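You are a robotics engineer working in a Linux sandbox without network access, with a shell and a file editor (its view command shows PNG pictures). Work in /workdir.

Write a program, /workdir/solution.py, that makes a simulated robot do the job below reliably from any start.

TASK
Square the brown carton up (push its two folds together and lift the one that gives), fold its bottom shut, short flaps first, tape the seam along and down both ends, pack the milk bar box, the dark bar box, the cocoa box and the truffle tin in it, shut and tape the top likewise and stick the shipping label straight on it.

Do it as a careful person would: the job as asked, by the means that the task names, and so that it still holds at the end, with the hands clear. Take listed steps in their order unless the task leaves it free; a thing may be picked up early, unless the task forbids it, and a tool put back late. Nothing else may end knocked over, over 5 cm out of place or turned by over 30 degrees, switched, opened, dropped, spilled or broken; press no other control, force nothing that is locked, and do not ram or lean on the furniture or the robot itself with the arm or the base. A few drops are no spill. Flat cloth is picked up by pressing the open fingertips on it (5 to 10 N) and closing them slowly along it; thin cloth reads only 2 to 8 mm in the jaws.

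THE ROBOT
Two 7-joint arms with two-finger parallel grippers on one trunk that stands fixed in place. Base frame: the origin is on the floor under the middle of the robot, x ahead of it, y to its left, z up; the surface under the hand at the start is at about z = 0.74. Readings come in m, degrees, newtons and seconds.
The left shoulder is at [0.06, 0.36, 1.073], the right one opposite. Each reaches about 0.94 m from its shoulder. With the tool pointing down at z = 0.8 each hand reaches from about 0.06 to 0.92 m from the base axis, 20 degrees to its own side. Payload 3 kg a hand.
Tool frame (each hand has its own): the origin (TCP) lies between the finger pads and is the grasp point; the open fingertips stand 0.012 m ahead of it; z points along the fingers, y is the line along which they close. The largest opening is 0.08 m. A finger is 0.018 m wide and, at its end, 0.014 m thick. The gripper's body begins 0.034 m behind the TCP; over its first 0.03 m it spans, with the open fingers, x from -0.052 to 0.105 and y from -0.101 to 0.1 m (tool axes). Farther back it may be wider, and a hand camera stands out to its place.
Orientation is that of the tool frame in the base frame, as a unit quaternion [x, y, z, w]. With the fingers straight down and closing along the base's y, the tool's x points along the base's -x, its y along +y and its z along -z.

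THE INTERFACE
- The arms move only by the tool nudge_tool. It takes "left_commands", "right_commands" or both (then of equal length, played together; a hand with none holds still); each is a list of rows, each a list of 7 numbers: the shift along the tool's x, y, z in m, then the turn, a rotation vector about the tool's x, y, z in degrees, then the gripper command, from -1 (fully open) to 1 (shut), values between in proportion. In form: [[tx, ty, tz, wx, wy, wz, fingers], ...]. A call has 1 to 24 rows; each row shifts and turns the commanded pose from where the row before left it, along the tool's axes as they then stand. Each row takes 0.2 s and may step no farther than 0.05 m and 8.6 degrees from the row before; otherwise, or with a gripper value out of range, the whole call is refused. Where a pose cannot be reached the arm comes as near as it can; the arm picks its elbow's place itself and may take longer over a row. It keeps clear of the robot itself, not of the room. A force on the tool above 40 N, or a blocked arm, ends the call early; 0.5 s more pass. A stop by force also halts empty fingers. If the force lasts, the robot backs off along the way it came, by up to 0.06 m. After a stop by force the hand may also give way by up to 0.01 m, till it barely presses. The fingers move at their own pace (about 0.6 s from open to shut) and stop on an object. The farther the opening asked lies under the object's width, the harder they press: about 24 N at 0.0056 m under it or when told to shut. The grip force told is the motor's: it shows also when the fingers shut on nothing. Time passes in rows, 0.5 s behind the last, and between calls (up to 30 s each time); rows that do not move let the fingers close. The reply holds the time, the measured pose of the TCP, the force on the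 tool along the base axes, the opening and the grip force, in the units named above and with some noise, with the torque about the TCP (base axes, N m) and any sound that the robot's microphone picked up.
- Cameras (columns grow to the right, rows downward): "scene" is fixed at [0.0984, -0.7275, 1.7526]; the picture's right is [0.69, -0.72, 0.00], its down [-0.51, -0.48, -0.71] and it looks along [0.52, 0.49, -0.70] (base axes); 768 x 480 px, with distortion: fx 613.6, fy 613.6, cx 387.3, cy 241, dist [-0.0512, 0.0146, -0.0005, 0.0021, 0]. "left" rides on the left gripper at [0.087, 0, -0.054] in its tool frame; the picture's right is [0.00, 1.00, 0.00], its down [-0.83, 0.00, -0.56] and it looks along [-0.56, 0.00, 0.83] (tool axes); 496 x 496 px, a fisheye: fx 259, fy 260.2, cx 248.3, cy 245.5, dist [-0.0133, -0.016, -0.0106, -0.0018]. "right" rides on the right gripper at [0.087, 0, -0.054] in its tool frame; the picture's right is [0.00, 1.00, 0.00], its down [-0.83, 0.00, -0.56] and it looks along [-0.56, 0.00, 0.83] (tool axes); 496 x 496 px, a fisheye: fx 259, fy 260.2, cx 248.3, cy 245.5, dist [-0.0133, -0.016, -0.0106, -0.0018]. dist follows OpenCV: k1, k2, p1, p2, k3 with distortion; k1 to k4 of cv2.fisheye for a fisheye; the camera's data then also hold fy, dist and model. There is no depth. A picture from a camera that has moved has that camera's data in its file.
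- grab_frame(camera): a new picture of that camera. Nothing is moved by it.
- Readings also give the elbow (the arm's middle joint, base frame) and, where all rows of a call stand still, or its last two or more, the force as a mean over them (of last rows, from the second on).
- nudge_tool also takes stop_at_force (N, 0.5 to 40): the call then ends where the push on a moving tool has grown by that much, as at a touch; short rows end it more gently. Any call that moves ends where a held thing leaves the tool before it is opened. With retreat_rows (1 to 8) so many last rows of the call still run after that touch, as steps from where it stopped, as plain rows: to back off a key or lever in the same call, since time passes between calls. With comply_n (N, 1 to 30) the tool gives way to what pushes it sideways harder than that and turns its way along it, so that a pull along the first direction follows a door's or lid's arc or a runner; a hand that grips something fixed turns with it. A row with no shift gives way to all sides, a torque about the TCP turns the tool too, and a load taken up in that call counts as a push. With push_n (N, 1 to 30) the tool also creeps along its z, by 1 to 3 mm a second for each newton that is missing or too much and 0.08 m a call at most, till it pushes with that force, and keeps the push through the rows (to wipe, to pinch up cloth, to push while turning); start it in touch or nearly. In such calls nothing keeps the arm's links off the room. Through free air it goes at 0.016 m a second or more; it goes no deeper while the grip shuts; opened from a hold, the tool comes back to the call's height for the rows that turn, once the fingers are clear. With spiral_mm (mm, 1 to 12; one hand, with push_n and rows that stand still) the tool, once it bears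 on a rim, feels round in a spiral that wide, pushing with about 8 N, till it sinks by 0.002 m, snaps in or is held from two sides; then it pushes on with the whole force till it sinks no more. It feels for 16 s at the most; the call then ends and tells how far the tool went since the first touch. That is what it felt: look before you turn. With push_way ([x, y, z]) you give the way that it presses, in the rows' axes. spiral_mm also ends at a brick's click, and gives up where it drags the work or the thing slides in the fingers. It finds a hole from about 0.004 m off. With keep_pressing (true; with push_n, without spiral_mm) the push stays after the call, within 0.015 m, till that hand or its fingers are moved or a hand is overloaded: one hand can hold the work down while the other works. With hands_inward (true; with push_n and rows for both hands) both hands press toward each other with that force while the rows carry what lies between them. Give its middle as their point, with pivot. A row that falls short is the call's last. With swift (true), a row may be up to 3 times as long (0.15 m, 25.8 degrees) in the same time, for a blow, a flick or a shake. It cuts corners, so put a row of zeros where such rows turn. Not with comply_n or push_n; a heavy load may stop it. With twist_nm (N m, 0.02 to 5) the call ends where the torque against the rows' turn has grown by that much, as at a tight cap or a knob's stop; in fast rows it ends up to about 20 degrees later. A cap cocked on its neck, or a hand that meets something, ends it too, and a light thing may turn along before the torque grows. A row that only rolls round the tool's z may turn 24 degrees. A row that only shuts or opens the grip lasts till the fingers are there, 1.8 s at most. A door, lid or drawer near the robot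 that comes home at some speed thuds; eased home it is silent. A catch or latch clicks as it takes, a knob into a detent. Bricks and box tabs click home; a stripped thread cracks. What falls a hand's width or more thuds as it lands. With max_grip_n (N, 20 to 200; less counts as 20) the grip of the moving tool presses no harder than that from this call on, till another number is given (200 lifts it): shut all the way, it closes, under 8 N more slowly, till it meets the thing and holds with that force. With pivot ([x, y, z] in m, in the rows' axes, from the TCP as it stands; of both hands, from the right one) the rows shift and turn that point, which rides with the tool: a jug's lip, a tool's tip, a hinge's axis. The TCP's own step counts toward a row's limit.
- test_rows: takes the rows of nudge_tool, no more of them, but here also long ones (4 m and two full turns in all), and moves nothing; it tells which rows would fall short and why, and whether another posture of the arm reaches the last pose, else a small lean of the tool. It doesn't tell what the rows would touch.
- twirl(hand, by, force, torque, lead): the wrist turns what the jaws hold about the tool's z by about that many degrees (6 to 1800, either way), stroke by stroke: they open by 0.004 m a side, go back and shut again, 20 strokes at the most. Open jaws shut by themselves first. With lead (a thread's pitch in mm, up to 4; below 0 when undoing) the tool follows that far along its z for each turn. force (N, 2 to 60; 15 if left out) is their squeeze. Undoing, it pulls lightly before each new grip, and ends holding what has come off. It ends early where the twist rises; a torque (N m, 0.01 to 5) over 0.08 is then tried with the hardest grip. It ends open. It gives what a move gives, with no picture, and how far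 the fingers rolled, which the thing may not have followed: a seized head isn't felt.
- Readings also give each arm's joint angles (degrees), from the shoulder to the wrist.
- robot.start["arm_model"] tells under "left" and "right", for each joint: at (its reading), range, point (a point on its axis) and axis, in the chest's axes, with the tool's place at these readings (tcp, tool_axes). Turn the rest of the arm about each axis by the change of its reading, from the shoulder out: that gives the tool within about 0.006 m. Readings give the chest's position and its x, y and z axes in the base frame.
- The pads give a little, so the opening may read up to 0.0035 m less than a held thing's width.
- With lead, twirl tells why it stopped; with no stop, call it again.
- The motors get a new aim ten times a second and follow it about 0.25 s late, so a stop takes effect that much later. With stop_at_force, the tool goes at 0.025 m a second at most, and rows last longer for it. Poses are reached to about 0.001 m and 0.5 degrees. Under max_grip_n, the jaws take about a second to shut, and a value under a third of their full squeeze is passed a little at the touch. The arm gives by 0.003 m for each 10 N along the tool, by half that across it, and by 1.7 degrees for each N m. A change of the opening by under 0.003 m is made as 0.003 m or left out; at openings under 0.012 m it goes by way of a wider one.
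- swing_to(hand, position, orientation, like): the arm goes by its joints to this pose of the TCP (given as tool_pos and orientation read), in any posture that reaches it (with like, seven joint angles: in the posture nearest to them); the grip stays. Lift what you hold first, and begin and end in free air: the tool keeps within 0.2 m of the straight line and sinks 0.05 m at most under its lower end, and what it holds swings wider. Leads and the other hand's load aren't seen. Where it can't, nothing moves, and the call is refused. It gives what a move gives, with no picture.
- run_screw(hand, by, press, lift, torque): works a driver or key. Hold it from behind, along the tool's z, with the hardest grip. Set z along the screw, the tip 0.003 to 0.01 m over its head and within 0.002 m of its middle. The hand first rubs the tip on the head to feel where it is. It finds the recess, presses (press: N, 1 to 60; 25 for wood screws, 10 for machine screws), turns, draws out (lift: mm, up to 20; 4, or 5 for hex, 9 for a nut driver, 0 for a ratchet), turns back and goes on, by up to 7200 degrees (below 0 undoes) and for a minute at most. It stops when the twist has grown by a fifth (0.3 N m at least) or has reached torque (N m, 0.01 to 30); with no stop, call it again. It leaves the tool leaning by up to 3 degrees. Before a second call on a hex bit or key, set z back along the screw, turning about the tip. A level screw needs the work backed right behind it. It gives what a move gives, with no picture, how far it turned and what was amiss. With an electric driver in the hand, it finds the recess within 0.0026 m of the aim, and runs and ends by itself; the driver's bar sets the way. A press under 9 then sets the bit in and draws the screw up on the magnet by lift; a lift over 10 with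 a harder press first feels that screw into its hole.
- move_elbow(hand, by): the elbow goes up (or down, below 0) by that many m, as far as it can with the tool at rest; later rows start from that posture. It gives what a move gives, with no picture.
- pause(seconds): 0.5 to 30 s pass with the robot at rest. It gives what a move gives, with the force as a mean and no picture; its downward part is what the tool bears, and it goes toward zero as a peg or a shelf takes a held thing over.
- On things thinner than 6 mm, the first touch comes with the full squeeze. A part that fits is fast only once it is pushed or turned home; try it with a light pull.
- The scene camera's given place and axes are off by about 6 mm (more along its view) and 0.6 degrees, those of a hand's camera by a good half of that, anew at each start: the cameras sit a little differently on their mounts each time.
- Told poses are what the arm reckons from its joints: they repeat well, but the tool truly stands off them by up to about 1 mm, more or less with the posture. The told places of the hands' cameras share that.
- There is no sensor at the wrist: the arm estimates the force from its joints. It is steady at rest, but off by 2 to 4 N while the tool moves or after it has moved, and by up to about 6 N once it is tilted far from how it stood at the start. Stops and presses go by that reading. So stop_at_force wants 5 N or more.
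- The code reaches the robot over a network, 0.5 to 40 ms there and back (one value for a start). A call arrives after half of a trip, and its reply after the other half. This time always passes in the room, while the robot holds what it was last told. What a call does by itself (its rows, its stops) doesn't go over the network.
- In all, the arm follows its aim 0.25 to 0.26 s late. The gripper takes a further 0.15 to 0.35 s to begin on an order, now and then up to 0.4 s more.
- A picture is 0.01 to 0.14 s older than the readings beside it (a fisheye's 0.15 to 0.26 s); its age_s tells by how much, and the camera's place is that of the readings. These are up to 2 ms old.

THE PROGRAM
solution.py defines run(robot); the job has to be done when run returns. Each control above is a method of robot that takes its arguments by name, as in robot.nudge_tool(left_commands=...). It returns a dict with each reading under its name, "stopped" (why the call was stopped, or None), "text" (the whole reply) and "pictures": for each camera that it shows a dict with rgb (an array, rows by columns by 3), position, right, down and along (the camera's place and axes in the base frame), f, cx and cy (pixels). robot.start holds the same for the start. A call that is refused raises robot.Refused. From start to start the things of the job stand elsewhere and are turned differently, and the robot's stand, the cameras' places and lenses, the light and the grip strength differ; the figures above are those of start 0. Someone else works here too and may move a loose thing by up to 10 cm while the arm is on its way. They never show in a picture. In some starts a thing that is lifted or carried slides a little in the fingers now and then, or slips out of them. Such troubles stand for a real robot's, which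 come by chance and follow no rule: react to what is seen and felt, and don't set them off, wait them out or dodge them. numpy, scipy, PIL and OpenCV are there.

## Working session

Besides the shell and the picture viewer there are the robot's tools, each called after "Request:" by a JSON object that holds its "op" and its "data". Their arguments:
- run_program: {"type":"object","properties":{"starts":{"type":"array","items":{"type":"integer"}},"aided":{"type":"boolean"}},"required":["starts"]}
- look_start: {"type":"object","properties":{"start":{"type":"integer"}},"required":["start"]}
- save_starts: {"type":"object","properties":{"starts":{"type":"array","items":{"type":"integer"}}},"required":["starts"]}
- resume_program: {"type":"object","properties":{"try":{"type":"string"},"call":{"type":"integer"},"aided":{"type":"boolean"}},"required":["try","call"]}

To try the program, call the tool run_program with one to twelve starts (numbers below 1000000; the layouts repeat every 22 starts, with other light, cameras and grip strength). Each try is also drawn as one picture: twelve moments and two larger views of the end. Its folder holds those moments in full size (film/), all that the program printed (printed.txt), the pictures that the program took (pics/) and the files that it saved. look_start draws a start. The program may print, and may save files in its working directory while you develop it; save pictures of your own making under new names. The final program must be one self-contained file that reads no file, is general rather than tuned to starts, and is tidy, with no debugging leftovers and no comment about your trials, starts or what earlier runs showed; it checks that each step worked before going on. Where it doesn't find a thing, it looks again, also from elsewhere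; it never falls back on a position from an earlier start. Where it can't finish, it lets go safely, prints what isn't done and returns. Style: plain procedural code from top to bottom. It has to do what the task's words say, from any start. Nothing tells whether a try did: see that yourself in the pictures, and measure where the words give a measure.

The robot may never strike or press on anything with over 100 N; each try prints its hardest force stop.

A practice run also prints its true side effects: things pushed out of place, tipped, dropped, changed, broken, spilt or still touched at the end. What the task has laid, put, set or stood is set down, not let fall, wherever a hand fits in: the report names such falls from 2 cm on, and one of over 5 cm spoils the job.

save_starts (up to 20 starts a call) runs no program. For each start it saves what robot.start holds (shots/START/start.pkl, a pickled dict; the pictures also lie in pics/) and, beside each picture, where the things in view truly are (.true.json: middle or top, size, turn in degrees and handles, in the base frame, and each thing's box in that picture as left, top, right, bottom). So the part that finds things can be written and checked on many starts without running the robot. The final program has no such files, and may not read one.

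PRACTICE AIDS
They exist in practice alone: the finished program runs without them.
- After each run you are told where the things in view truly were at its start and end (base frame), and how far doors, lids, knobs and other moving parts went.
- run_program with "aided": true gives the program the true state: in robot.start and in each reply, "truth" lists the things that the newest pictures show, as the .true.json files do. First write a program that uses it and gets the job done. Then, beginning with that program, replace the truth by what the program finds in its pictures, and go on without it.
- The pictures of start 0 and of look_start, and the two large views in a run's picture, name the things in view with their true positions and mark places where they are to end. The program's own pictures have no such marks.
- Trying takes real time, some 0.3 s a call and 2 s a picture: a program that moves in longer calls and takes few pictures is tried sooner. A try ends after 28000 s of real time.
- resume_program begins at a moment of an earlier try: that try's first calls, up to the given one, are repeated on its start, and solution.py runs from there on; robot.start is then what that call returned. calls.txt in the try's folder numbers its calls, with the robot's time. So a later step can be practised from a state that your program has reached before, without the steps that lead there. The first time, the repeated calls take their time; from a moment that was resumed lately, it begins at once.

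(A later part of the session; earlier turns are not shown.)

View /tmp/far.png

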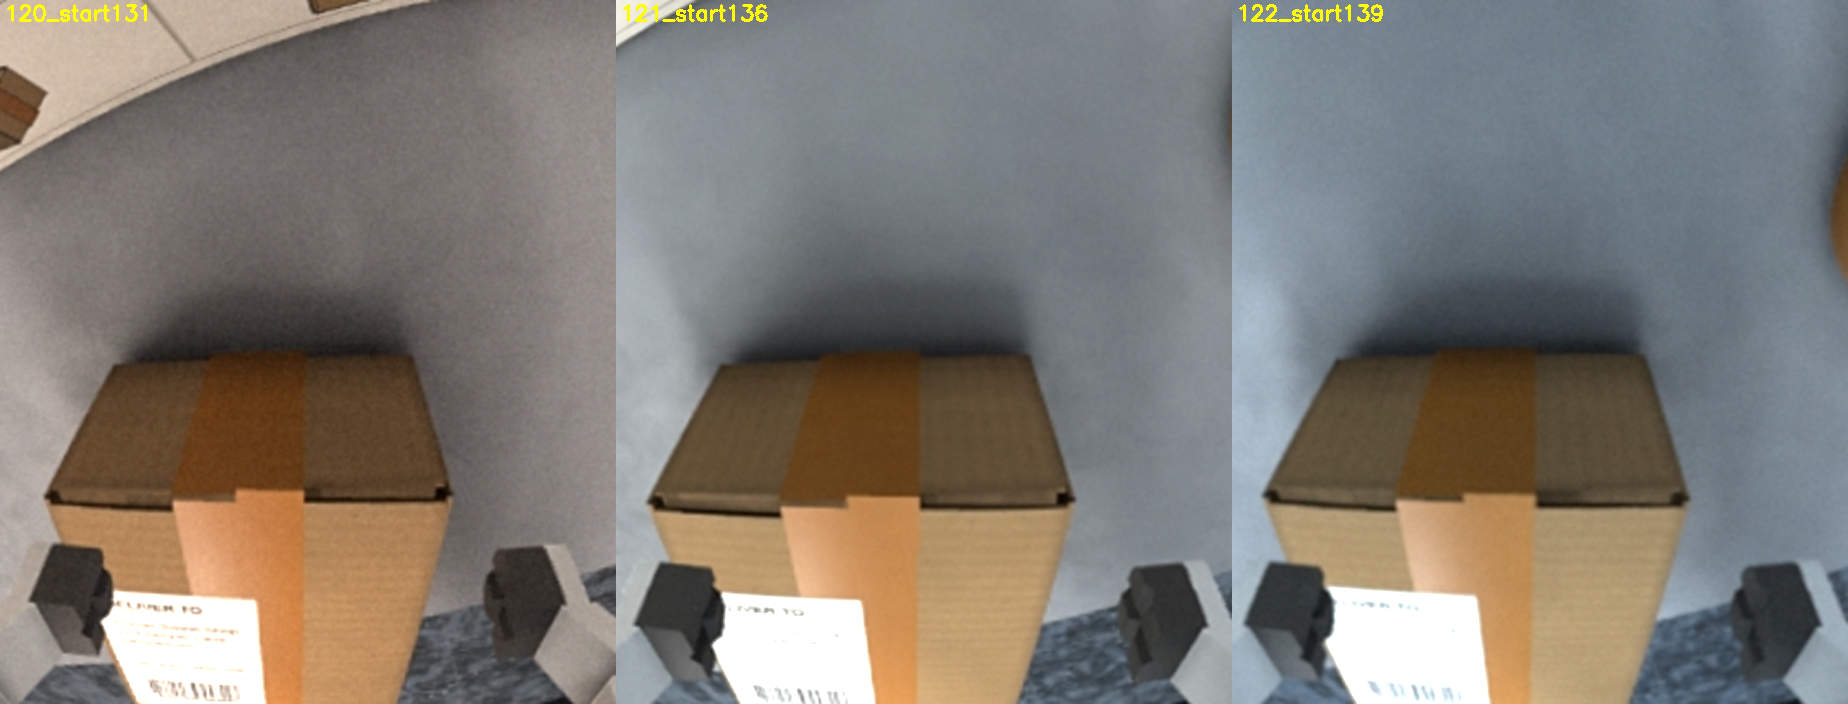

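```bash
cd /workdir && cmp solution.py runs/119_start131/solution.py && cmp solution.py runs/119_start142/solution.py && echo "identical to the tested file"; grep -nE "DEV|truth|open\(|pickle|imwrite|imread|np\.(save|load)|import (os|sys|json|time)|TODO|debug" solution.py; grep -n "print(" solution.py; grep -niE "#.*(start [0-9]|run [0-9]|trial|earlier)" solution.py; python3 -m pyflakes solution.py 2>&1 | head; python3 -c "import ast;ast.parse(open('solution.py').read());print('parses')"; for t in runs/119_start*; do echo "== $t"; cut -c1-110 $t/printed.txt; done
```

```text
identical to the tested file
1910:            print('%s: %s' % (step.__name__, trouble))
1934:            print('Not done: %s.' % ', '.join(what for what, *_ in job[i:]))
1936:    print('The carton is packed, taped and labelled.')
python3.13: No module named pyflakes
parses
== runs/119_start131
The carton is packed, taped and labelled.
== runs/119_start132
The carton is packed, taped and labelled.
== runs/119_start133
The carton is packed, taped and labelled.
== runs/119_start134
The carton is packed, taped and labelled.
== runs/119_start135
The carton is packed, taped and labelled.
== runs/119_start136
erect: a move was stopped: stopped in row 13 (left hand): the force on the tool passed its limit at 40 N (the 
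tape_seam: the tape does not hold all along
pack: a move was stopped: stopped in row 11 (left hand): the held thing left the tool; the commanded pose is n
The carton is packed, taped and labelled.
== runs/119_start137
make_room: a move was stopped: stopped in row 5 (left hand): the force on the tool passed its limit at 40 N (t
erect: a move was stopped: stopped in row 11 (right hand): the force on the tool passed its limit at 40 N (the
tape_seam: the tape does not hold all along
The carton is packed, taped and labelled.
== runs/119_start138
fold_long_flaps: a long flap stands up
pack: a move was stopped: stopped in row 4 (left hand): the held thing left the tool; the commanded pose is no
The carton is packed, taped and labelled.
== runs/119_start139
tape_seam: a move was stopped: stopped in row 3 (right hand): the held thing left the tool; the commanded pose
The carton is packed, taped and labelled.
== runs/119_start140
The carton is packed, taped and labelled.
== runs/119_start141
pack: a move was stopped: stopped in row 11 (left hand): the held thing left the tool; the commanded pose is n
The carton is packed, taped and labelled.
== runs/119_start142
The carton is packed, taped and labelled.
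```

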